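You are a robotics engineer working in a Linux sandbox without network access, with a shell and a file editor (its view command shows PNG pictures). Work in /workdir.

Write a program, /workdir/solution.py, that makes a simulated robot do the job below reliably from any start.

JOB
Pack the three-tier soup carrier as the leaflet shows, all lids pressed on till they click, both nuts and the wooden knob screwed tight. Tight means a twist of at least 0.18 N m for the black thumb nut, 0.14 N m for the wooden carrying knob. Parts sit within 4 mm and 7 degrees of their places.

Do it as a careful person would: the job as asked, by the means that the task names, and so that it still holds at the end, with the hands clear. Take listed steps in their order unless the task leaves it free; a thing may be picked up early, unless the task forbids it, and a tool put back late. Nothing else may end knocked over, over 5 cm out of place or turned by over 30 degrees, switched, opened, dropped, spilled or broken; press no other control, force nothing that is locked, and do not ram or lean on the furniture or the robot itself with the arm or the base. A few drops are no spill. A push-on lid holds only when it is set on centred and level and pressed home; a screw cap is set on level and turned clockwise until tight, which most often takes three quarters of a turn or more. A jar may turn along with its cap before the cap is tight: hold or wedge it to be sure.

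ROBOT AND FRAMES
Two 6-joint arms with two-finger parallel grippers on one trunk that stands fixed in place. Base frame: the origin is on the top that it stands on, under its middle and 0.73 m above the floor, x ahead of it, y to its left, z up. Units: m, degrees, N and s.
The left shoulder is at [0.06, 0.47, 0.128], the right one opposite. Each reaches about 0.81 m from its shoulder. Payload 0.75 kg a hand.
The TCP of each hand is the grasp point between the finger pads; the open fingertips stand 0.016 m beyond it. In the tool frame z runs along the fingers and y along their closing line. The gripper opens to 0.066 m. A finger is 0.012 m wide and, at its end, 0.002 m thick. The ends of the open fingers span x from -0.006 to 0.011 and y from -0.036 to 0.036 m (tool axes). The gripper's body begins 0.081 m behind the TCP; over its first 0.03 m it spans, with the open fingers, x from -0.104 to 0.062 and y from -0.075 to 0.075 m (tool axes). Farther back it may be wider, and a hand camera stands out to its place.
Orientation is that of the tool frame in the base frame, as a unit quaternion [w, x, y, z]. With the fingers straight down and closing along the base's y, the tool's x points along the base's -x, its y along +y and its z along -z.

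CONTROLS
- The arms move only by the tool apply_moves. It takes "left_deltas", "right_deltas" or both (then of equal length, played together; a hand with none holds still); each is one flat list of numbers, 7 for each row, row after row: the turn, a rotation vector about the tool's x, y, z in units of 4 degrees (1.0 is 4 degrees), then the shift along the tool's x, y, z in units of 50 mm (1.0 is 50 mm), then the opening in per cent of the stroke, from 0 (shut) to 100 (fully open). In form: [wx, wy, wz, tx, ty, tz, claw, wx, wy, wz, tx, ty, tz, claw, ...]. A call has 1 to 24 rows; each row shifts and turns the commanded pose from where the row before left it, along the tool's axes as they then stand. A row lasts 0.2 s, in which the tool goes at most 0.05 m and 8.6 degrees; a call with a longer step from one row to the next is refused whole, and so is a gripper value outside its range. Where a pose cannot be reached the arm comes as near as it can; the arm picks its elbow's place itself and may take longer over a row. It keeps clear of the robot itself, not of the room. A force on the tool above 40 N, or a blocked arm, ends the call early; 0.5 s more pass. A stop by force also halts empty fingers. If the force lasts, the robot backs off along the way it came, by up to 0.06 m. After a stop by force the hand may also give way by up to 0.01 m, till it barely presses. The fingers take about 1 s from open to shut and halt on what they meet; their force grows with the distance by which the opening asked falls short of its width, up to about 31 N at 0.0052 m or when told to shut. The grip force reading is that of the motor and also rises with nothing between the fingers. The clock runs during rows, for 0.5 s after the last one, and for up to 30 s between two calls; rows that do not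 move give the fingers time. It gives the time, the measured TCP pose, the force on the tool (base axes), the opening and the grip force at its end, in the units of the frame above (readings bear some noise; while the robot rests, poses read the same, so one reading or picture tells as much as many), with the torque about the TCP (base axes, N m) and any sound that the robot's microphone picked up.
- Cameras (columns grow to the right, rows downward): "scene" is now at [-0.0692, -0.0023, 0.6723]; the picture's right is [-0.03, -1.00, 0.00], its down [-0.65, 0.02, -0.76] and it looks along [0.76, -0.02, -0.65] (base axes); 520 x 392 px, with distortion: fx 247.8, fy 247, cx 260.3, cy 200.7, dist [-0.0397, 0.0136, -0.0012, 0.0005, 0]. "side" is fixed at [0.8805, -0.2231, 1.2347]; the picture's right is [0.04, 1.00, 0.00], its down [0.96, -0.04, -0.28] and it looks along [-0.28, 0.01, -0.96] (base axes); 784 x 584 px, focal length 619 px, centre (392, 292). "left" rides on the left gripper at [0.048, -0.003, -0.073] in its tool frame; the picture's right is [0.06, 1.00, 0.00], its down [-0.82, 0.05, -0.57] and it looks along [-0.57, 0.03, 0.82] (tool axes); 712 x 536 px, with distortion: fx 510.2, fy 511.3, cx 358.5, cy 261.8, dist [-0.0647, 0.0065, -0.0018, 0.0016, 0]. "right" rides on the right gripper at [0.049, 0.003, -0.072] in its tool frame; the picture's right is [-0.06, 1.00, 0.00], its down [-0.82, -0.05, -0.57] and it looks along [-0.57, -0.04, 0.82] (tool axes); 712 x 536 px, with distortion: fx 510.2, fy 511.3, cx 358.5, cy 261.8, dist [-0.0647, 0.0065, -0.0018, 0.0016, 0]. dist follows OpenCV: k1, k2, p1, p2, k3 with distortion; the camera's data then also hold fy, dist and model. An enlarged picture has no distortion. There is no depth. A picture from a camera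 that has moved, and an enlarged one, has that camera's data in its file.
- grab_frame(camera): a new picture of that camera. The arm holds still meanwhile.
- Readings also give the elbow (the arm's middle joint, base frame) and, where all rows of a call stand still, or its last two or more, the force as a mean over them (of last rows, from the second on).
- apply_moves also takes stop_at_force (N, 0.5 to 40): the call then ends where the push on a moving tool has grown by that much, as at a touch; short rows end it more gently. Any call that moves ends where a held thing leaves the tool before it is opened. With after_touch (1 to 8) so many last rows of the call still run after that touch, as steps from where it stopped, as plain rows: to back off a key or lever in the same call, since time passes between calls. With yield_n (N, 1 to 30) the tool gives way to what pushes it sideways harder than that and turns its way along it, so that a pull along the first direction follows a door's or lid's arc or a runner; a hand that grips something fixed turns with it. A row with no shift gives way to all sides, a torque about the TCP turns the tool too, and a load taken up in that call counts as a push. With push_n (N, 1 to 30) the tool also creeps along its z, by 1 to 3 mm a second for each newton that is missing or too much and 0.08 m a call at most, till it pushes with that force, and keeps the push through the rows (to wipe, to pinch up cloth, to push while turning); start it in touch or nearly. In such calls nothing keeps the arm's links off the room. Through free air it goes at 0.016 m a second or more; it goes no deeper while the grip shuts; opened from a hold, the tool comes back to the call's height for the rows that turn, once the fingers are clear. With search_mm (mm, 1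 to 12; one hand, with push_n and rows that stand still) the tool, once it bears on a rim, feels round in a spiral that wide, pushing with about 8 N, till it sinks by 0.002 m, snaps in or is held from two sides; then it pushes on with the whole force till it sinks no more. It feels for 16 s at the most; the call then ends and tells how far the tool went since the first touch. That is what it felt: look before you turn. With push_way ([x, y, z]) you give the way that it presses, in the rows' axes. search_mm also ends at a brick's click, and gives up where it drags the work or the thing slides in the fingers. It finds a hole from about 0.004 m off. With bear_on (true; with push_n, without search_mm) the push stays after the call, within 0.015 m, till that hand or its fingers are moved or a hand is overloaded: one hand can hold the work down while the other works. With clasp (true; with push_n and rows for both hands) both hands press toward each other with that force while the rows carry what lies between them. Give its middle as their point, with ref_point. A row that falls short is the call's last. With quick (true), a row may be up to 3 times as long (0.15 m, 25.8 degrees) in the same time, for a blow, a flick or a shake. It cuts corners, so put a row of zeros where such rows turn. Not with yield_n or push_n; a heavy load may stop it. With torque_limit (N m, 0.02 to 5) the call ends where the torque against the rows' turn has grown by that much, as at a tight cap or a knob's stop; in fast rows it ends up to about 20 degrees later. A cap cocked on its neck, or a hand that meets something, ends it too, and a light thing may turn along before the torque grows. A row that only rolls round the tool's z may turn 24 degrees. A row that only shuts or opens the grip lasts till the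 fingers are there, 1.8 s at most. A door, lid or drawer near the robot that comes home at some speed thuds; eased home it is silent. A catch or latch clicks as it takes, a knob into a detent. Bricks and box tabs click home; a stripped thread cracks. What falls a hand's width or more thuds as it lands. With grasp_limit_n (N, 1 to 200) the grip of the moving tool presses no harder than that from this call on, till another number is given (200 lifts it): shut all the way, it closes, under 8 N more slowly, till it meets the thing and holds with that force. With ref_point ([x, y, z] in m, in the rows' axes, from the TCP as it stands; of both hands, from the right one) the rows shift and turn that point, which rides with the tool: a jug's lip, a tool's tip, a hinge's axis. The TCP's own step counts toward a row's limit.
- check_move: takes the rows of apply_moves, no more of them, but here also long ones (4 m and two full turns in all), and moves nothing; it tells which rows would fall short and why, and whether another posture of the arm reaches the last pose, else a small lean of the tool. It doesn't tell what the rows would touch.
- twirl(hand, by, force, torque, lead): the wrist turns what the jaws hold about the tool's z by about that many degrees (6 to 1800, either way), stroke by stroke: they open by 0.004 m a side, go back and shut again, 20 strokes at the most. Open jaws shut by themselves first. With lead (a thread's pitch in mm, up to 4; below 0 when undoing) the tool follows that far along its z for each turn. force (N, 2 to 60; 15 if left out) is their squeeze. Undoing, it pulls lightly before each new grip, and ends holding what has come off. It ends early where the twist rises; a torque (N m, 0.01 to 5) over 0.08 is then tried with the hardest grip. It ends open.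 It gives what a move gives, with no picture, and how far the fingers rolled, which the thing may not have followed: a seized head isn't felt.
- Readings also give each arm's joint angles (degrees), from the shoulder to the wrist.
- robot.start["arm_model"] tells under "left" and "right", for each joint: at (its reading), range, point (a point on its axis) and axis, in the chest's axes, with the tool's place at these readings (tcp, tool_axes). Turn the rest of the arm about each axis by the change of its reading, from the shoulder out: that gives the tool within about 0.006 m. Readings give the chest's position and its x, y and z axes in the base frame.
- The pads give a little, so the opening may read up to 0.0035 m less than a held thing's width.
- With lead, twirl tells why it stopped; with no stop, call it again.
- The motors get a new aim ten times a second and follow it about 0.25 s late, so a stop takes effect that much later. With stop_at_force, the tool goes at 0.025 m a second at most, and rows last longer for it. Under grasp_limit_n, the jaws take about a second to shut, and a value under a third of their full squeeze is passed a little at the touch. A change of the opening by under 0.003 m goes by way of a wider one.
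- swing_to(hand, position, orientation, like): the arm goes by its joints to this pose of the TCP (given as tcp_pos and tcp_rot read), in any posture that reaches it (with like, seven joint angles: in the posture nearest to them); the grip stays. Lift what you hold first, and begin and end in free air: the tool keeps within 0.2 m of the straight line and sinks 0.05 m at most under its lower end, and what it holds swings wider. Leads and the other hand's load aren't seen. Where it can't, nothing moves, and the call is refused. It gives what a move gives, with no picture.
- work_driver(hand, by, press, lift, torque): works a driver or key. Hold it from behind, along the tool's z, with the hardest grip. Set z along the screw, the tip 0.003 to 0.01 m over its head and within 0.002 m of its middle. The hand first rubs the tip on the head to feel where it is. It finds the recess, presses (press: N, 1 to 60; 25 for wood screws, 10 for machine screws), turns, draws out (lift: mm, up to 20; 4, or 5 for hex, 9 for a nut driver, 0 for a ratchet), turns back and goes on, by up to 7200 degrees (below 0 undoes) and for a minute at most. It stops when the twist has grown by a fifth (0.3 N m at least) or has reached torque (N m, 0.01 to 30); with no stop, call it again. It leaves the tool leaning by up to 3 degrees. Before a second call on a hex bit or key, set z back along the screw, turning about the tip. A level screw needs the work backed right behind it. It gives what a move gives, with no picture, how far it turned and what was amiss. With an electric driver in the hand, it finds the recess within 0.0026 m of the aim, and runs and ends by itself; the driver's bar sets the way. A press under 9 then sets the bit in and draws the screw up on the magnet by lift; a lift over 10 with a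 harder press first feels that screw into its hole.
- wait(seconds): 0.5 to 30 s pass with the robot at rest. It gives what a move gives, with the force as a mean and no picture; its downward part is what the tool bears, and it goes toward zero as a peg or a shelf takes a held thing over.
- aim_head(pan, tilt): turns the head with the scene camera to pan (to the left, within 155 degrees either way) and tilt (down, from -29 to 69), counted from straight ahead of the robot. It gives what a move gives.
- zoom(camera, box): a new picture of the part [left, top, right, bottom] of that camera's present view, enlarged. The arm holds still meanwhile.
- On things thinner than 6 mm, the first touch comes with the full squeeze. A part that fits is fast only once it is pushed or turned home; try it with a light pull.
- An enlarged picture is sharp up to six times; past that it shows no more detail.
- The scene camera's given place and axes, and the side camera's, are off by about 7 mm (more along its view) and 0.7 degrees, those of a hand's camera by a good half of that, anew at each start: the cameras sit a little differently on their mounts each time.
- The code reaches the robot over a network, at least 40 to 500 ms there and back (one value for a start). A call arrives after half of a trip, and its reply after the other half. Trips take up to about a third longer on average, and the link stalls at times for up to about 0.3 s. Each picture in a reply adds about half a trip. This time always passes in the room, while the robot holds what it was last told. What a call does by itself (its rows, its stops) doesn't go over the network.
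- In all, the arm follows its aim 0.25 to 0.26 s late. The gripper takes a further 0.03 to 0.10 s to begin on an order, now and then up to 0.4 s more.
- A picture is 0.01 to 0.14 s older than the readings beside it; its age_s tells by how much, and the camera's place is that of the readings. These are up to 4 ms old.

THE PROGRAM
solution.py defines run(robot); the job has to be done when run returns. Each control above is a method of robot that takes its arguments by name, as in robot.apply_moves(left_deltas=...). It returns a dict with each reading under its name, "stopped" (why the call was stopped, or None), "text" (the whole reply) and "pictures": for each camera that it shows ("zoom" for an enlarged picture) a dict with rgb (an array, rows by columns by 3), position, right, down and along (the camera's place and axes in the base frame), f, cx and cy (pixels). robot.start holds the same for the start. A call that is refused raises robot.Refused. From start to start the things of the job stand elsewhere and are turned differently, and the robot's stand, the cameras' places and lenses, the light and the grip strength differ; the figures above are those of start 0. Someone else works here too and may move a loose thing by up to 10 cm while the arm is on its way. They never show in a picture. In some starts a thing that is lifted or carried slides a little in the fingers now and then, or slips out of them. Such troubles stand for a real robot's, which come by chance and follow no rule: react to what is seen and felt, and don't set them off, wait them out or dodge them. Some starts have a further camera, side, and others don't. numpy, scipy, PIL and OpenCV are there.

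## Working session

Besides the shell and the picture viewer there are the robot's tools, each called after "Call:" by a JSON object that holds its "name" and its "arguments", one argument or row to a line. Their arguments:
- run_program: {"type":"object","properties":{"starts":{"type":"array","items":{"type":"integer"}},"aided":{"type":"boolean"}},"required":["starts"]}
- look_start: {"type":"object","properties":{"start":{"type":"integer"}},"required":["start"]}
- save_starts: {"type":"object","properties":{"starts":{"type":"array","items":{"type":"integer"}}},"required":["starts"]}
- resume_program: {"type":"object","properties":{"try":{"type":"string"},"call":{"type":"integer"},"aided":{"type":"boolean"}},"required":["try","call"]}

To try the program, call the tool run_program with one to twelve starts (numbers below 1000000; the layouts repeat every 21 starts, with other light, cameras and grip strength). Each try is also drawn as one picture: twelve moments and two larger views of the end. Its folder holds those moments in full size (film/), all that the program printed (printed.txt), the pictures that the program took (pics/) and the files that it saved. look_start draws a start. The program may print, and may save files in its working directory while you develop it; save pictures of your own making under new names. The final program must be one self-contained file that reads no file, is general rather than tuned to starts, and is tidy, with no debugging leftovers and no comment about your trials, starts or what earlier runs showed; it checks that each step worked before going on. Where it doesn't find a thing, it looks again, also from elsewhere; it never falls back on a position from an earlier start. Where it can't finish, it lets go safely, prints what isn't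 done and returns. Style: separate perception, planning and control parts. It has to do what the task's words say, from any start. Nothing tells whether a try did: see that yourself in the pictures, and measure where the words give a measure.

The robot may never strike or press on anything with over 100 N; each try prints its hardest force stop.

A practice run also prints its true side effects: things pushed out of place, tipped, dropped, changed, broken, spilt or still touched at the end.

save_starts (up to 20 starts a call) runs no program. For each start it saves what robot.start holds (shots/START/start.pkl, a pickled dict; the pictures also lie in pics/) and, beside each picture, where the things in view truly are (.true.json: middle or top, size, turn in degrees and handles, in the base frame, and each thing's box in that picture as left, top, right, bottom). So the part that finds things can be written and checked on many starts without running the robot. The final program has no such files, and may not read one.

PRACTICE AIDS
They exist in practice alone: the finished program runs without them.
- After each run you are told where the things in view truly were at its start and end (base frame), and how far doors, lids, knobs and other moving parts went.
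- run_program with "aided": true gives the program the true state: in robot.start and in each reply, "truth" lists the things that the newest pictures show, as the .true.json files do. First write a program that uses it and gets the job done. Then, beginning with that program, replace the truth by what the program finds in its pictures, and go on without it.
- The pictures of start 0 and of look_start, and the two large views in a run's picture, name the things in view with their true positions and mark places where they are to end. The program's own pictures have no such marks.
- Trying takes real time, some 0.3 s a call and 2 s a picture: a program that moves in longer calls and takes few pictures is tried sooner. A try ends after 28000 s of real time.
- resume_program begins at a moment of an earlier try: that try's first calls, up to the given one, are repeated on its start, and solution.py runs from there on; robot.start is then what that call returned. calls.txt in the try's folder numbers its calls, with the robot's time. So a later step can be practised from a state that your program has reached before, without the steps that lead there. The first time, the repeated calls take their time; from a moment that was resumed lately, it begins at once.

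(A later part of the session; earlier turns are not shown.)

```bash
cd /workdir && cat src/d_vision.py src/e_belief.py
```

```text
from c_parts import *

# =============================================================================
# Perception: pictures
# =============================================================================

# Ranges of hue (degrees), saturation and brightness, the last as a share of the table's.
COLOURS = {
    "blue": ((195, 250), (0.12, 1), (0.1, 1)), "green": ((58, 120), (0.35, 1), (0.1, 0.8)),
    "red": ((0, 22), (0.45, 1), (0.3, 1)), "orange": ((16, 29), (0.4, 1), (0.9, 3)),
    "crust": ((33, 41), (0.45, 0.7), (0.7, 1.4)), "yellow": ((41, 62), (0.45, 1), (0.35, 1.3)),
    "chutney": ((75, 150), (0.1, 1), (0.3, 1.3)), "brown": ((15, 31), (0.3, 0.85), (0.15, 0.7)),
    "wood": ((26, 36), (0.35, 0.6), (0.65, 1.3)), "black": (None, (0, 0.3), (0, 0.55)),
    "grey": (None, (0, 0.35), (0, 0.8)), "steel": (None, (0, 0.13), (0.4, 9)), "white": (None, (0, 0.25), (0.6, 9))}
TABLE_TINT = np.array([1.0, 0.955, 0.84])
OPPONENT_COLOURS = np.array([[0.33, 0.34, 0.33], [0.8, -0.8, 0], [0.35, 0.35, -0.7]], np.float32)
DIRECTIONS = 12
FINEST_GRAIN = 0.3 * MM
HAND_MARGIN = 0.8 * MM
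GOOD_FIT = 0.5
SCATTER = np.vstack([np.zeros(6), 1.3 * np.random.default_rng(0).normal(size=(19, 6))])


class Pinhole:
    """A picture without distortion: rgb, f, centre and the camera's pose."""

    @property
    def eye(self):
        return self.pose[:3, 3]

    @property
    def size(self):
        return np.array(self.rgb.shape[1::-1])

    def depth(self, points):
        return (points - self.eye) @ self.pose[:3, 2]

    def project(self, points):
        return (points - self.eye) @ self.pose[:3, :2] * self.f / np.maximum(self.depth(points), MM)[..., None] + self.centre

    def shows(self, points, border=2):
        pixels = self.project(points)
        return np.all((pixels > border) & (pixels < self.size - 1 - border), -1) & (self.depth(points) > 0.02)

    def ray(self, pixel):
        return self.pose[:3, :3] @ np.r_[(pixel - self.centre) / self.f, 1]

    def at_height(self, pixel, height):
        ray = self.ray(pixel)
        return self.eye + ray * (height - self.eye[2]) / min(ray[2], -0.01)

    def bounds(self, points, border):
        """The corners of the part of the picture that holds the points."""
        pixels = self.project(points)
        return [np.clip(corner, 0, self.size).astype(int) for corner in (pixels.min(0) - border, pixels.max(0) + border)]


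class View(Pinhole):
    """A picture, with the arms' joints and openings at its time."""

    def __init__(self, picture, camera, postures):
        self.camera, self.postures = camera, postures
        self.f, self.centre = picture["f"], np.array([picture["cx"], picture["cy"]]) - 0.5
        self.rgb = np.asarray(picture["rgb"], np.uint8)
        if np.any(picture.get("dist", 0)):
            lens, plain = (np.array([[self.f, 0, self.centre[0]], [0, fy, self.centre[1]], [0, 0, 1]])
                           for fy in (picture.get("fy", self.f), self.f))
            maps = cv2.initUndistortRectifyMap(lens, np.array(picture["dist"]), None, plain, self.size, cv2.CV_32FC1)
            self.rgb = cv2.remap(self.rgb, *maps, cv2.INTER_CUBIC, borderMode=cv2.BORDER_REPLICATE)
        self.pose = read_camera_pose(picture)
        self.robot, self.scaled = [], {}

    def whole(self, scale):
        """The whole picture as a patch of about that scale."""
        steps = min(round(2 * np.log2(scale)), 0)
        if steps not in self.scaled:
            self.scaled[steps] = Patch(self, np.zeros(2, int), self.size, 2 ** (steps / 2))
        self.scaled[steps].pose = self.pose
        return self.scaled[steps]

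    def visible(self, points, things):
        """Tells which points are in the picture and hidden neither by things nor by the robot."""
        seen = self.shows(points)
        for solids, margin in ((things, {}), (self.robot, {"margin": HAND_MARGIN})):
            for shape, pose in solids:
                if seen.any():
                    seen[seen] = ~shape.hides(pose, self.eye, points[seen], **margin)
        return seen


def read_camera_pose(picture):
    u, _, v = np.linalg.svd(np.c_[picture["right"], picture["down"], picture["along"]])
    return make_pose(picture["position"], u @ v)


def table_colour(views, spots):
    """The table's colour as one camera shows it, from the paler half of its lit spots."""
    pixels = np.vstack([view.rgb[tuple(view.project(spots[view.shows(spots)]).astype(int).T[::-1])]
                        for view in views]).astype(float)
    pixels = pixels[pixels.max(1) > 0.6 * np.percentile(pixels.max(1), 80)]
    saturation = 1 - pixels.min(1) / pixels.max(1)
    return np.median(pixels[saturation < np.median(saturation)], 0)


def edge_weight(gx, gy, normal):
    """How clearly colour gradients show an edge with that normal, from 0 to 1."""
    nx, ny = normal[..., :1], normal[..., 1:]
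    strength = np.maximum(norm(gx * nx + gy * ny) - 1.5 * norm(gy * nx - gx * ny) - 0.5, 0)
    return strength / (strength + 2.5)


class Patch(Pinhole):
    """A part of a view, scaled down, in which edges and colours are sought."""

    def __init__(self, view, low, high, scale):
        self.view, self.pose = view, view.pose
        self.rgb = cv2.resize(view.rgb[low[1]:high[1], low[0]:high[0]].astype(np.float32), None,
                              fx=scale, fy=scale, interpolation=cv2.INTER_AREA)
        self.f, self.centre = view.f * scale, (view.centre - low + 0.5) * scale - 0.5
        smooth = cv2.transform(cv2.GaussianBlur(self.rgb, (0, 0), 0.8), OPPONENT_COLOURS)
        self.gradients = [cv2.Sobel(smooth, -1, dx, 1 - dx, scale=1 / 8) for dx in (1, 0)]
        self.maps = {}

    def visible(self, points, things):
        """Tells which points the patch shows past the things; with None for things, all count as shown."""
        return np.ones(len(points), bool) if things is None else self.view.visible(points, things) & self.shows(points)

    def outline(self, shape, pose, things, spacing):
        """The visible edge points of a shape, their pixels, their normals there, and their share of all."""
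        points, tangents = shape.edges(pose, self.eye, spacing * norm(apply(pose, shape.middle) - self.eye) / self.f)
        own = ~shape.hides(pose, self.eye, points)
        seen = self.visible(points[own], things)
        points, tangents = points[own][seen], tangents[own][seen]
        pixels = self.project(points)
        normals = unit(self.project(points + 1e-4 * tangents) - pixels)[:, ::-1] * [1, -1]
        return points, pixels, normals, len(points) / max(len(seen), 1)

    def peaks(self, pixels, normals, reach):
        """The offsets and weights of the clearest edges along each normal."""
        steps = np.arange(-reach - 0.5, reach + 0.6, 0.5)
        places = (pixels[:, None] + steps[:, None] * normals[:, None]).astype(np.float32)
        gx, gy = (cv2.remap(g, places, None, cv2.INTER_CUBIC) for g in self.gradients)
        slope = norm(gx * normals[:, None, :1] + gy * normals[:, None, 1:])
        before, here, after = slope[:, :-2], slope[:, 1:-1], slope[:, 2:]
        weights = edge_weight(gx, gy, normals[:, None])[:, 1:-1] * ((here > before) & (here >= after))
        offsets = steps[1:-1] + 0.25 * (before - after) / np.minimum(before + after - 2 * here, -1e-6)
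        best = np.argsort(-weights, 1)[:, :4]
        return np.take_along_axis(offsets, best, 1), np.take_along_axis(weights, best, 1)

    def map(self, key):
        """How well each pixel shows a colour (by name) or an edge (by the number of its direction)."""
        if key not in self.maps:
            if key in COLOURS:
                balanced = self.rgb * (TABLE_TINT / self.view.camera.table_colour).astype(np.float32)
                channels = cv2.split(cv2.cvtColor(cv2.GaussianBlur(balanced, (0, 0), 0.8), cv2.COLOR_RGB2HSV))
                excess = 0
                for channel, limits, slack in zip(channels, COLOURS[key], (5, 0.1, 0.12)):
                    if limits:
                        off = np.abs(wrap(channel - np.mean(limits), 360)) - np.ptp(limits) / 2
                        excess = excess + (np.maximum(off, 0) / slack) ** 2
                self.maps[key] = np.exp(-excess)
            else:
                normal = rot_z(key * np.pi / DIRECTIONS)[:2, 0].astype(np.float32)
                self.maps[key] = cv2.GaussianBlur(edge_weight(*self.gradients, normal), (0, 0), 1)
        return self.maps[key]

    def sweep(self, keys, pixels, reach):
        """The sum of the maps at the pixels, for each shift of them within reach."""
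        total = np.zeros((2 * reach + 1, 2 * reach + 1), np.float32)
        for key, (x, y) in zip(keys, np.rint(pixels).astype(int) - reach):
            piece = self.map(key)[max(y, 0):max(y + len(total), 0), max(x, 0):max(x + len(total), 0)]
            top, left = max(-y, 0), max(-x, 0)
            total[top:top + piece.shape[0], left:left + piece.shape[1]] += piece
        return total

    def sweep_edges(self, pixels, normals, reach):
        keys = np.rint(np.arctan2(normals[:, 1], normals[:, 0]) * DIRECTIONS / np.pi).astype(int) % DIRECTIONS
        return self.sweep(keys, pixels, reach) / max(len(pixels), 1)

    def sweep_colours(self, kind, pose, things, reach):
        """How well the colours of a thing agree with the picture, for each shift within reach."""
        agreement = np.ones((2 * reach + 1, 2 * reach + 1))
        for colour, points in kind.paints.items():
            points = apply(pose, points)
            points = points[~kind.shape.hides(pose, self.eye, points) & self.visible(points, things)]
            agreement *= (self.sweep([colour] * len(points), self.project(points), reach) + 0.5) / (len(points) + 1)
        return agreement ** (1 / max(len(kind.paints), 1))


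def in_the_way(view, things, middle, radius):
    """Those of the things that may hide something of a ball."""
    way, span = unit(middle - view.eye), norm(middle - view.eye)
    offsets = [apply(pose, shape.middle) - view.eye for shape, pose in things]
    return [thing for thing, offset in zip(things, offsets)
            if norm(offset - way * np.clip(offset @ way, 0, span)) < thing[0].radius + radius]


def patch_around(view, kind, pose, border, grain):
    """The patch that shows a thing with a border, at about grain a pixel; None if it is out of view."""
    points = apply(pose, kind.surface[::3])
    points = points[view.shows(points)]
    if len(points) < 8:
        return None
    pixel = np.median(view.depth(points)) / view.f
    scale = min(pixel / grain, 1.0)
    return Patch(view, *view.bounds(points, border / pixel + 10 / scale), scale)


def top_shift(scores):
    """The best score of a sweep and its shift."""
    row, column = np.unravel_index(scores.argmax(), scores.shape)
    return scores[row, column], np.array([column, row]) - len(scores) // 2


def rough_shift(view, kind, pose, prior, things):
    """The likeliest change of a pose that puts the thing's outline on edges of the view, and its covariance."""
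    middle = apply(pose, kind.shape.middle)
    across = (view.pose[:3, :2] - np.outer(view.pose[:3, 2], (view.project(middle) - view.centre) / view.f)).T
    across = across @ lever(middle - pose[:3, 3])[:3]
    spread = across @ prior @ across.T
    radius = 3.5 * np.sqrt(np.linalg.eigvalsh(spread)[1])
    patch = radius > 5 * MM and patch_around(view, kind, pose, radius, max(radius / 25, kind.shape.radius / 70))
    if not patch:
        return np.zeros(6), prior
    pixel = max(patch.depth(middle), 0.05) / patch.f
    reach = int(radius / pixel) + 1
    _, pixels, normals, _ = patch.outline(kind.shape, pose, things, 4)
    shifts = np.stack(np.meshgrid(*[np.arange(-reach, reach + 1) * pixel] * 2), -1)
    penalty = 0.006 * np.sum(shifts @ np.linalg.inv(spread) * shifts, -1)
    shift = top_shift(patch.sweep_edges(pixels, normals, reach) - penalty)[1] * pixel
    gain = prior @ across.T @ np.linalg.inv(spread + np.eye(2) * MM ** 2)
    return gain @ shift, prior - gain @ across @ prior


def descend(edges, stiffness, change, steps, widths):
    """From each first step, seeks the step that puts the outline on edges; returns the best one's results."""
    slopes, offsets, weights = edges
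    for width in widths:
        shares = weights * np.exp(-0.5 * ((offsets - (steps @ slopes.T)[..., None]) / width) ** 2)
        matched = np.sqrt(shares.max(2))
        shares /= (shares.sum(2, keepdims=True) + 0.15) * 2 * width
        information = slopes.T * shares.sum(2)[:, None] @ slopes
        pull = np.sum(shares * offsets, 2) @ slopes - stiffness @ change
        steps = np.linalg.solve(information + stiffness, pull[..., None])[..., 0]
    best = np.argmax(matched.sum(1) - np.sum((steps + change) @ stiffness * (steps + change), 1))
    return steps[best], information[best], matched[best].mean()


class Fit:
    """The pose near a given one at which a thing's edges best match some views.

    quality tells how much of the visible outline lies on edges, seen how much of it is visible.
    """

    def __init__(self, views, kind, pose, prior, things, finest=FINEST_GRAIN):
        self.quality = self.seen = self.surprise = 0.0
        middle = apply(pose, kind.shape.middle)
        self.kind, self.things = kind, {view: in_the_way(view, things, middle, kind.shape.radius + 0.02) for view in views}
        self.change, spread = rough_shift(views[0], kind, pose, prior, self.things[views[0]])
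        stiffness = np.linalg.inv(prior)
        scatter = SCATTER @ np.linalg.cholesky(spread).T
        doubt = np.sqrt(np.trace(spread[:3, :3]) / 3) + np.sqrt(np.trace(spread[3:5, 3:5]) / 4) * kind.shape.radius
        finest = max(finest, kind.shape.radius / 300)
        for grain, reach, spacing, steps, widths in (
                (max(min(doubt / 3, kind.shape.radius / 25, 1.2 * MM), finest), 9, 5, scatter, (3, 2.4, 1.9, 1.5, 1.2, 1, 1)),
                (finest, 4, 4, scatter[:1], (1.6, 1.2, 1.0, 0.85, 0.7, 0.7))):
            self.pose = changed(pose, self.change)
            self.patches = [patch for view in views if (patch := patch_around(view, kind, self.pose, 2 * MM, grain))]
            edges = self.measure(reach, spacing)
            if len(edges[0]) < 10:
                self.quality = self.seen = 0.0
                return
            step, self.information, self.quality = descend(edges, stiffness, self.change, steps, widths)
            self.change = self.change + step
        self.pose = changed(pose, self.change)
        self.surprise = np.sqrt(self.change @ stiffness @ self.change)

    @property
    def good(self):
        return self.quality > GOOD_FIT and self.seen > 0.15 and self.surprise < 5

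    @property
    def absent(self):
        return self.quality < GOOD_FIT / 2 and self.seen > 0.6

    def measure(self, reach, spacing):
        """For each outline point, how it moves across its edge with the pose, and the edges near it."""
        rows, self.seen = [(np.zeros((0, 6)), np.zeros((0, 4)), np.zeros((0, 4)))], 0.0
        for patch in self.patches:
            points, pixels, normals, share = patch.outline(self.kind.shape, self.pose, self.things[patch.view], spacing)
            if len(points):
                pull = np.c_[normals * patch.f, -np.sum(normals * (pixels - patch.centre), 1)]
                pull = pull @ patch.pose[:3, :3].T / patch.depth(points)[:, None]
                rows.append((np.c_[pull, np.cross(points - self.pose[:3, 3], pull)], *patch.peaks(pixels, normals, reach)))
                self.seen += share
        return [np.vstack(column) for column in zip(*rows)]

    def colour(self):
        """How well the thing's colours agree with the views at the fitted pose."""
        return np.mean([patch.sweep_colours(self.kind, self.pose, self.things[patch.view], 0)[0, 0]
                        for patch in self.patches] or [0.0])


def align(view, things):
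    """The camera pose, turned by up to some degrees, at which the things best match the view."""
    patch = view.whole(0.35)
    best = (0.0, view.pose)
    for roll in np.arange(-8, 8.1, 1.0) * DEG:
        patch.pose = view.pose @ make_pose(axes=rot_z(roll))
        pixels, normals = (np.vstack(column) for column in zip(
            *(patch.outline(shape, pose, [], 4)[1:3] for shape, pose in things)))
        if len(pixels) > 40:
            score, shift = top_shift(patch.sweep_edges(pixels, normals, int(0.2 * patch.f)))
            middle = pixels.mean(0)
            turn = np.cross(unit(patch.ray(middle + shift)), unit(patch.ray(middle)))
            best = max(best, (score, changed(patch.pose, np.r_[0, 0, 0, turn])), key=rank)
    return best


def best_turn(view, kind, pose):
    """The pose, turned about its own axis, at which a thing with a round body best matches the view."""
    patch = view.whole(view.depth(pose[:3, 3]) / view.f / (1.5 * MM))
    return max((pose @ make_pose(axes=rot_z(turn)) for turn in np.arange(0, kind.period, 5 * DEG)),
               key=lambda turned: patch.sweep_edges(*patch.outline(kind.shape, turned, None, 4)[1:3], 8).max())
from d_vision import *

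# =============================================================================
# Perception: what is known of the arms, the cameras and the things
# =============================================================================

USUAL_TORQUES = np.array([0, 6.0, 3.5, 0, 0.2, 0])
DRIFT_SPAN = 0.5


def sigmas(across, height, tilt, turn):
    """The uncertainty of a pose, from millimetres and degrees."""
    return np.array([across * MM, across * MM, height * MM, tilt * DEG, tilt * DEG, turn * DEG])


class Placed:
    """Something with an uncertain pose, fixed to a parent or else to the table."""

    parent = None
    first_sigmas = np.zeros(6)

    def __init__(self, relative=None, parent=None):
        self.relative, self.parent = relative, parent

    @property
    def pose(self):
        return self.parent.pose @ self.relative if self.parent else self.relative

    def slopes(self, size):
        """How the pose changes with the filter's unknowns."""
        if self.parent:
            axes = self.parent.pose[:3, :3]
            slopes = lever(axes @ self.relative[:3, 3]) @ self.parent.slopes(size)
        else:
            axes, slopes = np.eye(3), np.zeros((6, size))
        slopes[:, self.slots] = np.kron(np.eye(2), axes)
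        return slopes

    def correct(self, change):
        if self.relative is not None:
            self.relative = changed(self.relative, change)


class Thing(Placed):
    """One thing of a kind. guise is what it looks like while a grip deforms it."""

    seated, guise = False, None

    def __init__(self, kind):
        super().__init__()
        self.kind, self.name = kind, kind.name

    @property
    def found(self):
        return self.relative is not None and (not isinstance(self.parent, Thing) or self.parent.found)

    @property
    def middle(self):
        return apply(self.pose, self.kind.shape.middle)

    def rides_on(self, other):
        return self is other or self.parent is other or isinstance(self.parent, Thing) and self.parent.rides_on(other)


class Camera(Placed):
    def __init__(self, name, relative, parent=None):
        super().__init__(relative, parent)
        self.name, self.read_mount, self.table_colour = name, relative, None
        self.first_sigmas = sigmas(5, 5, 0.4, 0.4) if parent else sigmas(9, 9, 0.7, 0.7)


class ArmModel:
    """Where a hand truly is, given the joint readings q.

    The unknowns are the joints' offsets, their give under load, the base's
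    pose, and a remainder that drifts as the arm moves.
    """

    drift_sigmas = sigmas(0.2, 0.2, 0.04, 0.04)
    first_sigmas = np.r_[np.array([1, 0.5, 0.5, 3, 3, 3]) * DEG, np.array([0, 0.05, 0.1, 0.3, 0.3, 0]) * DEG,
                         sigmas(7, 4, 0.4, 0.1), drift_sigmas]

    def __init__(self, chain, q):
        self.chain, self.q, self.opening, self.load = chain, q, FULL_OPENING, None
        self.errors = np.zeros(len(self.first_sigmas))
        self.correct(self.errors)

    def correct(self, change):
        self.errors = self.errors + change
        shoulder = make_pose(self.chain.shoulder)
        self.base = changed(shoulder, self.errors[12:18]) @ inverse(shoulder)
        self.pose = self.tool(self.q)

    def strain(self, q):
        return self.chain.weight_torques(q, self.load) - USUAL_TORQUES

    def offsets(self, q):
        return self.errors[:6] + self.errors[6:12] * self.strain(q)

    def tool(self, q):
        return changed(self.base @ self.chain.tool(q + self.offsets(q)), self.errors[18:])

    def joints(self, tool):
        """The readings at which the tool truly has that pose, or None if it cannot."""
        q = self.chain.joints(inverse(self.base) @ changed(tool, -self.errors[18:]))
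        if q is not None:
            q = q - self.offsets(q - self.errors[:6])
            if np.all((q > JOINT_LOW) & (q < JOINT_HIGH)):
                return q
        return None

    def lowered(self, q, depth):
        """The posture in which the shoulder alone has taken the tool down by depth."""
        return q - SHOULDER * depth / self.chain.jacobian(q)[2, 1]

    def slopes(self, size):
        jacobian = self.chain.jacobian(self.q + self.offsets(self.q))
        slopes = np.zeros((6, size))
        slopes[:, self.slots] = np.c_[jacobian, jacobian * self.strain(self.q),
                                      lever(self.pose[:3, 3] - self.chain.shoulder), np.eye(6)]
        return slopes

    def solids(self):
        """The hand's and the arm's shapes, each with its pose."""
        return [*hand_solids(self.pose, self.opening), (Shape(Balls(self.chain.bones(self.q), LINK_RADIUS)), self.base)]


class Filter:
    """An extended Kalman filter over the errors of all its members."""

    def __init__(self, members):
        self.members, self.size = members, 0
        for member in members:
            member.slots = slice(self.size, self.size + len(member.first_sigmas))
            self.size = member.slots.stop
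        self.covariance = np.diag(np.concatenate([member.first_sigmas for member in members]) ** 2)

    def loosen(self, member, spread):
        self.covariance[member.slots, member.slots] += np.diag(spread ** 2)

    def forget(self, member, spread):
        self.covariance[member.slots] = self.covariance[:, member.slots] = 0
        self.loosen(member, spread)

    def move(self, arm, q, opening):
        kept = np.exp(-norm(q - arm.q) / DRIFT_SPAN)
        drift = slice(arm.slots.stop - 6, arm.slots.stop)
        self.covariance[drift] *= kept
        self.covariance[:, drift] *= kept
        self.covariance[drift, drift] += np.diag(arm.drift_sigmas ** 2) * (1 - kept ** 2)
        arm.q, arm.opening = q, opening
        arm.correct(np.r_[np.zeros(18), (kept - 1) * arm.errors[18:]])

    def between(self, one, other):
        """How one pose changes against another with the unknowns."""
        slopes = one.slopes(self.size)
        return slopes - lever(one.pose[:3, 3] - other.pose[:3, 3]) @ other.slopes(self.size) if other else slopes

    def doubt(self, one, other):
        """The standard deviations of one pose against another."""
        slopes = self.between(one, other)
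        return np.sqrt(np.diag(slopes @ self.covariance @ slopes.T))

    def attach(self, thing, parent):
        """Makes a thing ride with a new parent from where it is."""
        origin = parent.pose if parent else np.eye(4)
        transition = np.eye(self.size)
        transition[thing.slots] = np.kron(np.eye(2), origin[:3, :3].T) @ self.between(thing, parent)
        self.covariance = transition @ self.covariance @ transition.T
        thing.relative, thing.parent = inverse(origin) @ thing.pose, parent

    def update(self, slopes, prior, change, information):
        """Takes in a change that was fitted under a prior, with the information that the fit had."""
        cross = self.covariance @ slopes.T
        correction = cross @ np.linalg.solve(prior, change)
        gained = cross @ np.linalg.solve(np.eye(len(change)) + information @ prior, information) @ cross.T
        self.covariance -= (gained + gained.T) / 2
        for member in self.members:
            member.correct(correction[member.slots])

    def measure(self, slopes, change, noise):
        """Takes in a measured change."""
        prior = slopes @ self.covariance @ slopes.T + np.diag(noise ** 2)
        self.update(slopes, prior, change, np.diag(1e4 / noise ** 2))
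```

```bash
cd /workdir && cat src/f_world.py src/g_paths.py
```

```text
from e_belief import *

# =============================================================================
# Perception: finding and following the things
# =============================================================================

TABLE_LOW, TABLE_HIGH = np.array([0.12, -0.6]), np.array([0.78, 0.6])
SEARCH_CELL = 0.11
ROUGHNESS = {BOARD: 1.5, LEAFLET: 3.0, SPOON: 0.4, HELD_SPOON: 1.5, HOLDER: 0.5, ROLL: 0.3, KNOB: 0.25}
TABLE_SPOTS = grid(TABLE_LOW, TABLE_HIGH, SEARCH_CELL)


def fit_noise(view, thing):
    """The covariance of the errors that every fit has, however many edges it uses."""
    way = thing.middle - view.eye
    blur = ROUGHNESS.get(thing.kind, 0.12) * MM + 0.2 * norm(way) / view.f
    lean = blur / thing.kind.shape.radius
    noise = np.diag(np.repeat([blur, lean], 3) ** 2)
    noise[:3, :3] += np.outer(way, way) * (1.5 * lean) ** 2
    to_origin = lever(thing.pose[:3, 3] - thing.middle)
    return to_origin @ noise @ to_origin.T


class World:
    """All things, arms and cameras, with one filter over their errors."""

    def __init__(self, arms, cameras):
        self.arms, self.cameras = arms, cameras
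        self.things = [Thing(kind) for kind in (BOARD, LEAFLET, HELD_SPOON, *PART_KINDS) for _ in range(kind.count)]
        self.filter = Filter([*arms.values(), *cameras.values(), *self.things])

    def of(self, *kinds):
        return [thing for thing in self.things if thing.kind in kinds]

    def known(self):
        return [thing for thing in self.things if thing.found]

    def solids(self, but=None):
        return [(thing.kind.shape, thing.pose) for thing in self.known() if thing is not but and thing.kind is not BOARD]

    def off_board(self, spots):
        """How far spots lie outside the nearer board; below 0 is inside."""
        overs = [np.abs((spots - board.pose[:2, 3]) @ board.pose[:2, :2]) - BOARD_HALF for board in self.of(BOARD) if board.found]
        gaps = [norm(np.maximum(over, 0)) + np.minimum(over.max(-1), 0) for over in overs]
        return np.min([np.ones(spots.shape[:-1]), *gaps], 0)

    def rests(self, kind, spot, axes):
        """The poses in which a thing with these axes may have come to rest near a spot."""
        gap = self.off_board(spot[:2])
        out = np.r_[self.off_board(spot[:2] + 1e-6 * np.eye(2)) - gap, 0] / 1e-6
        foot = max(kind.foot, 0.012)
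        if kind in (BOARD, LEAFLET):
            ways = [(0, np.zeros(3))]
        else:
            ways = [(height, np.zeros(3)) for height, fits in ((BOARD_TOP, gap < 0.008), (0, gap > foot - 0.012)) if fits]
            if -0.008 < gap < foot + 0.012:
                ways += [(BOARD_TOP / span, np.cross(UP, out) * np.arcsin(BOARD_TOP / (span * foot)))
                         for span in (1.1, 1.4, 1.9)]
        if kind is YOKE:
            ways += [(BOARD_TOP + 0.008, axes[:, 1] * lean * DEG) for lean in (0, 5, -5)]
        return [make_pose([*spot[:2], height - (kind.surface @ axes[2]).min()], rotation(lean) @ axes)
                for height, lean in ways]

    def stands_flat(self, kind, pose):
        level = BOARD_TOP * (pose[2, 3] > BOARD_TOP / 2)
        return kind is not SPOON and abs(pose[2, 3] - level) < 2.5 * MM and tilt_of(pose) < 2.5 * MM / kind.radius

    def place(self, thing, pose, view):
        """Starts afresh with a thing that a view shows at a pose."""
        if self.stands_flat(thing.kind, pose):
            level = BOARD_TOP * (pose[2, 3] > BOARD_TOP / 2)
            pose = make_pose(view.at_height(view.project(pose[:3, 3]), level), rot_z(yaw_of(pose)))
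            spread = sigmas(60, 0.2, 0.15, 5)
        else:
            spread = sigmas(60, 3, 0.15 / thing.kind.shape.radius, 8)
        thing.relative, thing.parent = pose, None
        self.filter.forget(thing, spread)
        across = np.linalg.svd([thing.middle - view.eye])[2][1:] @ lever(thing.middle - thing.pose[:3, 3])[:3]
        self.filter.measure(across @ self.filter.between(thing, view.camera), np.zeros(2), np.full(2, 2 * MM))

    def enter(self, view):
        """Takes over the postures of a view, and gives it the camera's pose and the robot's shapes."""
        for side, (q, opening) in view.postures.items():
            self.filter.move(self.arms[side], q, opening)
        view.pose = view.camera.pose
        view.robot = [(shape, pose) for arm in self.arms.values() for shape, pose in arm.solids()
                      if arm is not view.camera.parent or shape in FINGERS.values()]

    def shown_share(self, view, thing):
        """The share of a thing that lies in a view and is not hidden by others."""
        others = in_the_way(view, self.solids(but=thing), thing.middle, thing.kind.shape.radius)
        return view.visible(apply(thing.pose, thing.kind.surface[::5]), others).mean()

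    @contextlib.contextmanager
    def looking_back(self):
        """Puts the arms back to their present postures after work on earlier views."""
        present = [(arm, arm.q, arm.opening) for arm in self.arms.values()]
        yield
        for posture in present:
            self.filter.move(*posture)

    def observe(self, view, things):
        """Learns from how the things look in a view, from the plainest on; returns the fit of each."""
        def plainness(thing):
            share = view.visible(apply(thing.pose, thing.kind.surface[::5]), []).mean()
            return share ** 2 * thing.kind.shape.radius ** 0.3 / ROUGHNESS.get(thing.kind, 0.12)

        self.enter(view)
        fits = {}
        for thing in sorted(things, key=plainness, reverse=True):
            self.enter(view)
            slopes = self.filter.between(thing, view.camera)
            prior = slopes @ self.filter.covariance @ slopes.T + fit_noise(view, thing)
            fits[thing] = fit = Fit([view], thing.guise or thing.kind, thing.pose, prior, self.solids(but=thing))
            if fit.good:
                self.filter.update(slopes, prior, fit.change, fit.information)
        self.enter(view)
        return fits

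    def find_bearings(self, view):
        """Learns roughly where a hand's camera points."""
        self.enter(view)
        _, pose = align(view, [(thing.kind.shape, thing.pose) for thing in self.known()])
        board = self.of(BOARD)[0]
        spot = view.at_height(view.centre, 0)
        moved = difference(view.pose @ inverse(pose) @ make_pose(spot), make_pose(spot))
        seen = np.kron(np.eye(2), view.pose[:3, :3].T)[[0, 1, 5]]
        slopes = seen @ lever(spot - board.pose[:3, 3]) @ self.filter.between(board, view.camera)
        self.filter.measure(slopes, seen @ moved, np.array([5 * MM, 5 * MM, 1.2 * DEG]))

    def glimpses(self, view, kind, spots, stances):
        """Yields a score, a middle and axes wherever the view hints at a thing near one of the spots."""
        for spot, axes in itertools.product(spots, stances):
            pose = make_pose([*spot, BOARD_TOP / 2 - (kind.surface @ axes[2]).min()], axes)
            middle = apply(pose, kind.shape.middle)
            if view.shows(middle, -SEARCH_CELL / 2 * view.f / norm(middle - view.eye)):
                patch = view.whole(view.depth(middle) / view.f / max(kind.shape.radius / 30, 1.2 * MM))
                reach = int(0.6 * SEARCH_CELL * patch.f / patch.depth(middle))
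                scores = patch.sweep_colours(kind, pose, None, reach)
                if scores.max() > 0.4:
                    scores = scores * patch.sweep_edges(*patch.outline(kind.shape, pose, None, 4)[1:3], reach)
                    tops = (scores == cv2.dilate(scores, np.ones((15, 15)))) & (scores > max(0.6 * scores.max(), 0.05))
                    for row, column in np.argwhere(tops)[:6]:
                        pixel = patch.project(middle) + [column - reach, row - reach]
                        yield scores[row, column], patch.at_height(pixel, middle[2]), axes

    def examine(self, views, kind, middle, stances):
        """Fits a thing that the first view shows at about middle; returns its match, from 0 to 1, and its pose."""
        things, first = self.solids(), views[0]
        points = apply(make_pose(middle - kind.shape.middle), kind.surface[::4])
        worth = {view: view.visible(points, in_the_way(view, things, middle, kind.shape.radius)).mean() for view in views[1:]}
        views = [first, *sorted((view for view in worth if worth[view] > 0.4), key=worth.get)[-4:]]
        lean = 0.12 / kind.shape.radius if len(views) > 1 else 0.7
        prior = np.diag(sigmas(3, 2.5 if kind in PART_KINDS and len(views) > 1 else 0.3, lean if kind in PART_KINDS else 0.01, 8) ** 2)
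        matches = [(0.0, None)]
        for axes in stances:
            for pose in self.rests(kind, middle, axes):
                there = apply(pose, kind.shape.middle)
                pose = shifted(pose, first.at_height(first.project(middle), there[2]) - there)
                if kind.foot and kind.period:
                    pose = best_turn(first, kind, pose)
                fit = Fit(views, kind, pose, prior, things, 0.7 * MM)
                if fit.seen > 0.3:
                    likely = 1 if self.stands_flat(kind, pose) else 0.96
                    matches.append((likely * fit.quality * np.sqrt(fit.colour()) * min(fit.seen, 1) ** 0.25, fit.pose))
        return max(matches, key=rank)

    def has_room(self, kind, middle):
        points = middle + np.vstack([[0, 0, 0], ring(kind.shape.high[:2].min() / MM / 2, 0, 8)])
        return all(thing.kind.bulk.distance(apply(inverse(thing.pose), points), 0.01) > 0 for thing in self.known()
                   if thing.kind not in (BOARD, HOLDER) or kind is BOARD)

    def search(self, kind, views, spots, stances, jointly):
        """Seeks the missing things of a kind near the spots; returns those that it found.

        Hints are examined in all views jointly, or else in the one that gave them.
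        """
        missing = [thing for thing in self.of(kind) if not thing.found]
        for view in views:
            self.enter(view)
        hints = sorted(((*hint, view) for view in views for hint in self.glimpses(view, kind, spots, stances)),
                       key=rank, reverse=True)
        tried, matches, found = [], [], []
        for _, middle, axes, view in hints:
            repeats = sum(norm(middle - other) < 0.015 for other in tried)
            if len(tried) < 5 + 3 * len(missing) and repeats < 2 and self.has_room(kind, middle):
                tried.append(middle)
                others = [other for other in views if jointly and other is not view]
                matches.append((*self.examine([view, *others], kind, middle, [axes]), view))
        for score, pose, view in sorted(matches, key=rank, reverse=True):
            if score > kind.match and len(found) < len(missing) and self.has_room(kind, apply(pose, kind.shape.middle)):
                found.append(missing[len(found)])
                self.enter(view)
                self.place(found[-1], pose, view)
        for view in views if jointly else ():
            self.observe(view, found)
        return found

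    def sketch(self, overview, tiles):
        """Finds what the head's camera shows."""
        self.search(BOARD, [overview], TABLE_SPOTS, [rot_z(turn * DEG) for turn in (-4, 0, 4)], False)
        self.search(LEAFLET, [overview], TABLE_SPOTS, [rot_z(turn * DEG) for turn in range(-18, 19, 3)], False)
        for tile in tiles:
            self.observe(tile, self.known())
        for kind in (HELD_SPOON if kind is SPOON else kind for kind in PART_KINDS):
            self.search(kind, tiles, TABLE_SPOTS, kind.stances(), False)

    def calibrate(self, views):
        """Learns the arms' errors from how their cameras see the things that plainly stand flat."""
        marks = [thing for thing in self.known() if self.stands_flat(thing.kind, thing.pose)]

        def wealth(view):
            self.enter(view)
            return view.visible(np.array([thing.middle for thing in marks]), []).sum()

        for view in sorted(views, key=lambda view: (view.camera.parent is None, wealth(view)), reverse=True):
            self.enter(view)
            if self.filter.doubt(view.camera, None)[3:].max() > 2 * DEG:
                self.find_bearings(view)
            self.observe(view, marks)
        self.refine(views, marks)

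    def review(self, views):
        """Fits each part to all views at once, and gives up those that they do not bear out."""
        for view in views:
            self.enter(view)
        for thing in (thing for thing in self.known() if thing.kind not in (BOARD, LEAFLET)):
            pose, middle, thing.relative = thing.pose, thing.middle, None
            first = max((view for view in views if not view.camera.parent),
                        key=lambda view: view.shows(apply(pose, thing.kind.surface)).mean())
            others = [view for view in views if view.camera.parent]
            score, fitted = self.examine([first, *others], thing.kind, middle, [rot_z(yaw_of(pose))])
            if score > thing.kind.match:
                self.place(thing, fitted, first)
        self.refine(views, self.known())

    def refine(self, views, things):
        """Goes through the views once more, from the present estimate."""
        self.filter.covariance *= 5
        for thing in things:
            flat = self.stands_flat(thing.kind, thing.pose)
            self.filter.forget(thing, sigmas(2, 0.2, 0.15, 2) if flat else sigmas(2, 2, 0.1 / thing.kind.shape.radius, 2))
        for view in views:
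            self.observe(view, things)

    def complete(self, views, spots=TABLE_SPOTS):
        """Seeks all missing things in the views; tells whether none is missing now."""
        with self.looking_back():
            for kind, toppled in itertools.product(PART_KINDS, (False, True)):
                if kind is SPOON and self.of(HELD_SPOON):
                    self.find_spoon(views)
                elif not all(thing.found for thing in self.of(kind)) and not (toppled and kind.radius > 0.03):
                    self.search(kind, views, spots, kind.stances(toppled), True)
        return all(thing.found for thing in self.of(*PART_KINDS))

    def find_spoon(self, views):
        """Seeks the spoon and its holder as one thing, and then follows each on its own."""
        holder, spoon = self.of(HELD_SPOON, SPOON)
        if holder.found or self.search(HELD_SPOON, views, TABLE_SPOTS, HELD_SPOON.stances(), True):
            holder.kind, spoon.parent, spoon.relative = HOLDER, holder, np.eye(4)
            self.filter.forget(spoon, sigmas(1, 0.3, 2, 4))
            self.filter.attach(spoon, None)
            for view in views:
                self.observe(view, [spoon])
from f_world import *

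# =============================================================================
# Planning: clearance and paths
# =============================================================================

FAR = 0.02
TRAVEL_MARGIN = 0.018
WALL_Y = 0.625
FINGER_CORNERS = np.vstack([solid.corners for solid in FINGERS[1].solids])
PALM_CORNERS = np.vstack([solid.corners for solid in PALM.solids])
HAND_SKINS = {shape: shape.surface(8 * MM, 15 * MM) for shape in (*FINGERS.values(), PALM)}
LINK_SKIN = unit(grid([-1] * 3, [1] * 3, 0.5)) * LINK_RADIUS
ARM_BASE_SKIN = Lathe([(0, -128), (105, -128), (105, -108), (70, -108), (70, -40), (50, 25), (0, 25)]).surface(0.015, 0.015)


class Unable(Exception):
    """A step cannot be done as it was meant to be."""


class Room:
    """What one arm has to keep clear of: the things as they stand now, and any further points."""

    def __init__(self, world, arm, but=None, with_other_arm=True, further=()):
        self.arm = arm
        points = [apply(thing.pose, thing.kind.skin) for thing in world.known()
                  if thing is not but and thing.kind is not BOARD and not thing.rides_on(arm)]
        points += [*further, *(other.chain.shoulder + ARM_BASE_SKIN for other in world.arms.values())]
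        for other in (other for other in world.arms.values() if with_other_arm and other is not arm):
            points += [apply(pose, HAND_SKINS[shape]) for shape, pose in hand_solids(other.pose, other.opening)]
            points += [bone + LINK_SKIN for bone in other.chain.bones(other.q)]
        self.points = np.vstack(points)
        self.columns = np.array(self.points.T, np.float32, order="C")
        self.tree = cKDTree(self.points, balanced_tree=False)
        self.boards = [inverse(board.pose) for board in world.of(BOARD) if board.found]

    def above_ground(self, points):
        """The distance of each point from the table, the boards and the wall."""
        gaps = np.minimum(points[:, 2], WALL_Y - points[:, 1])
        for board in self.boards if gaps.min() < FAR + BOARD_TOP else ():
            gaps = np.minimum(gaps, BOARD.shape.solids[0].distance(apply(board, points)))
        return gaps

    def around_hand(self, tool, opening):
        """The clearances of the fingers from things, of the fingers from the ground, and of the palm."""
        back = inverse(tool).astype(np.float32)
        x, y, z = back[:3, :3] @ self.columns + back[:3, 3:]
        near = np.flatnonzero((np.abs(x + 0.025) < 0.107) & (np.abs(y) < 0.095) & (np.abs(z + 0.08) < 0.116))
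        x, y, z = x[near], np.abs(y[near]), z[near]
        corners = FINGER_CORNERS + [0, opening / 2, 0]
        ground = self.above_ground(apply(tool, np.vstack([corners, corners * [1, -1, 1], PALM_CORNERS])))
        return (FINGERS[1].distance(np.array([x, y - opening / 2, z]).T, FAR), ground[:2 * len(corners)].min(),
                min(PALM.distance(np.array([x, y, z]).T, FAR), ground[2 * len(corners):].min()))

    def around_links(self, q):
        return self.tree.query(self.arm.chain.bones(q)[4:], distance_upper_bound=FAR + LINK_RADIUS)[0].min() - LINK_RADIUS

    def clearance(self, q, opening, load):
        """The clearance of the whole arm; load is None, or the kind of a held thing with its pose in the tool frame."""
        tool = self.arm.tool(q)
        least = min(*self.around_hand(tool, opening), self.around_links(q))
        if load:
            points = apply(tool @ load[1], load[0].surface[::2])
            least = min(least, self.tree.query(points, distance_upper_bound=FAR)[0].min(), self.above_ground(points).min())
        return least


def wrist_of(tool):
    return tool[:3, 3] - WRIST_TO_TCP * tool[:3, 2]


def follow(arm, tools):
    """The joint path through a row of tool poses, or None if the arm cannot follow them."""
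    path = []
    for tool in tools:
        q = arm.joints(tool)
        if q is None or path and np.abs(q - path[-1]).max() > 30 * DEG:
            return None
        path.append(q)


def line(arm, end):
    """The joint path that takes the tool straight to a pose, or None."""
    change = difference(end, arm.pose)
    count = int(norm(change[:3]) / 0.01 + norm(change[3:]) / (5 * DEG)) + 2
    path = follow(arm, (changed(arm.pose, change * share) for share in np.linspace(0, 1, count)[1:]))
    return None if path is None else np.vstack([arm.q, path])


def clearing_rise(room, load):
    """How far the hand has to go straight up to be clear of everything."""
    for rise in np.arange(0, 0.2, 0.01):
        q = room.arm.joints(shifted(room.arm.pose, rise * UP))
        if q is not None and room.clearance(q, room.arm.opening, load) > TRAVEL_MARGIN / 2:
            break
    return rise


def leg(arm, start, end, level):
    """The joint path between two postures; with level, a held thing is not tipped on the way."""
    first, last = arm.tool(start), arm.tool(end)
    shares = np.linspace(0, 1, int(norm(last[:3, 3] - first[:3, 3]) / 0.02 + np.abs(end - start).max() / (10 * DEG)) + 2)
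    path = start + np.outer(shares, end - start)
    if level is None:
        return path
    tools = []
    for q, share in zip(path, shares):
        tool = arm.tool(q)
        up = unit((1 - share) * first[:3, :3] @ level + share * last[:3, :3] @ level)
        axes = shortest_turn(tool[:3, :3] @ level, up) @ tool[:3, :3]
        wrist = np.r_[wrist_of(tool)[:2], (1 - share) * wrist_of(first)[2] + share * wrist_of(last)[2]]
        tools.append(make_pose(wrist + WRIST_TO_TCP * axes[:, 2], axes))
    return follow(arm, tools)


def detours(arm, q):
    """Postures with the tool raised and drawn in from where q has it."""
    tool = arm.tool(q)
    inward = unit((arm.chain.shoulder - tool[:3, 3]) * [1, 1, 0])
    postures = (arm.joints(shifted(tool, inward * back + UP * rise))
                for back in (0, 0.05, 0.14) for rise in (0, 0.03, 0.065, 0.12, 0.2, 0.28)
                if back + rise > 0 and tool[2, 3] + rise < 0.42)
    return [posture for posture in postures if posture is not None]


def route(room, start, end, opening, load):
    """A short way between two postures, as a list of joint paths, with the widest margin that there is room for."""
    for margin in TRAVEL_MARGIN * np.array([1, 0.6, 0.3]):
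        if paths := route_with_margin(room, start, end, opening, load, margin):
            return paths
    raise Unable("there is no clear way")


def route_with_margin(room, start, end, opening, load, margin):
    arm = room.arm
    nodes = np.array([start, end, *detours(arm, start), *detours(arm, end)])
    places = np.array([arm.tool(q)[:3, 3] for q in nodes])
    lengths = norm(places[:, None] - places) + 0.05 * norm(nodes[:, None] - nodes) + 0.04
    lengths *= 1 + 3 * bool(load) * (places[:, None, 2] + places[:, 2])
    tight = np.array([room.clearance(q, opening, load) for q in nodes[:2]]) - 2 * MM

    def clear(q):
        away = norm(arm.tool(q)[:3, 3] - places[:2]) + 0.05 * norm(q - nodes[:2])
        return room.clearance(q, opening, load) > min(margin, *(tight + 0.12 * away))

    for node in (node for node, q in enumerate(nodes) if not clear(q)):
        lengths[node] = lengths[:, node] = 0
    legs = {}
    while True:
        before = dijkstra(lengths, indices=0, return_predecessors=True)[1]
        if before[1] < 0:
            return None
        steps = [(before[1], 1)]
        while steps[0][0] != 0:
            steps.insert(0, (before[steps[0][0]], steps[0][0]))
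        for step in (step for step in steps if step not in legs):
            path = leg(arm, *nodes[list(step)], load[1][:3, 2] if load else None)
            if path is None or not all(clear(q) for q in (*path[2:-1:3], *path[1:-1:3], *path[3:-1:3])):
                lengths[step] = 0
                break
            legs[step] = path
        else:
            return [legs[step] for step in steps]
```

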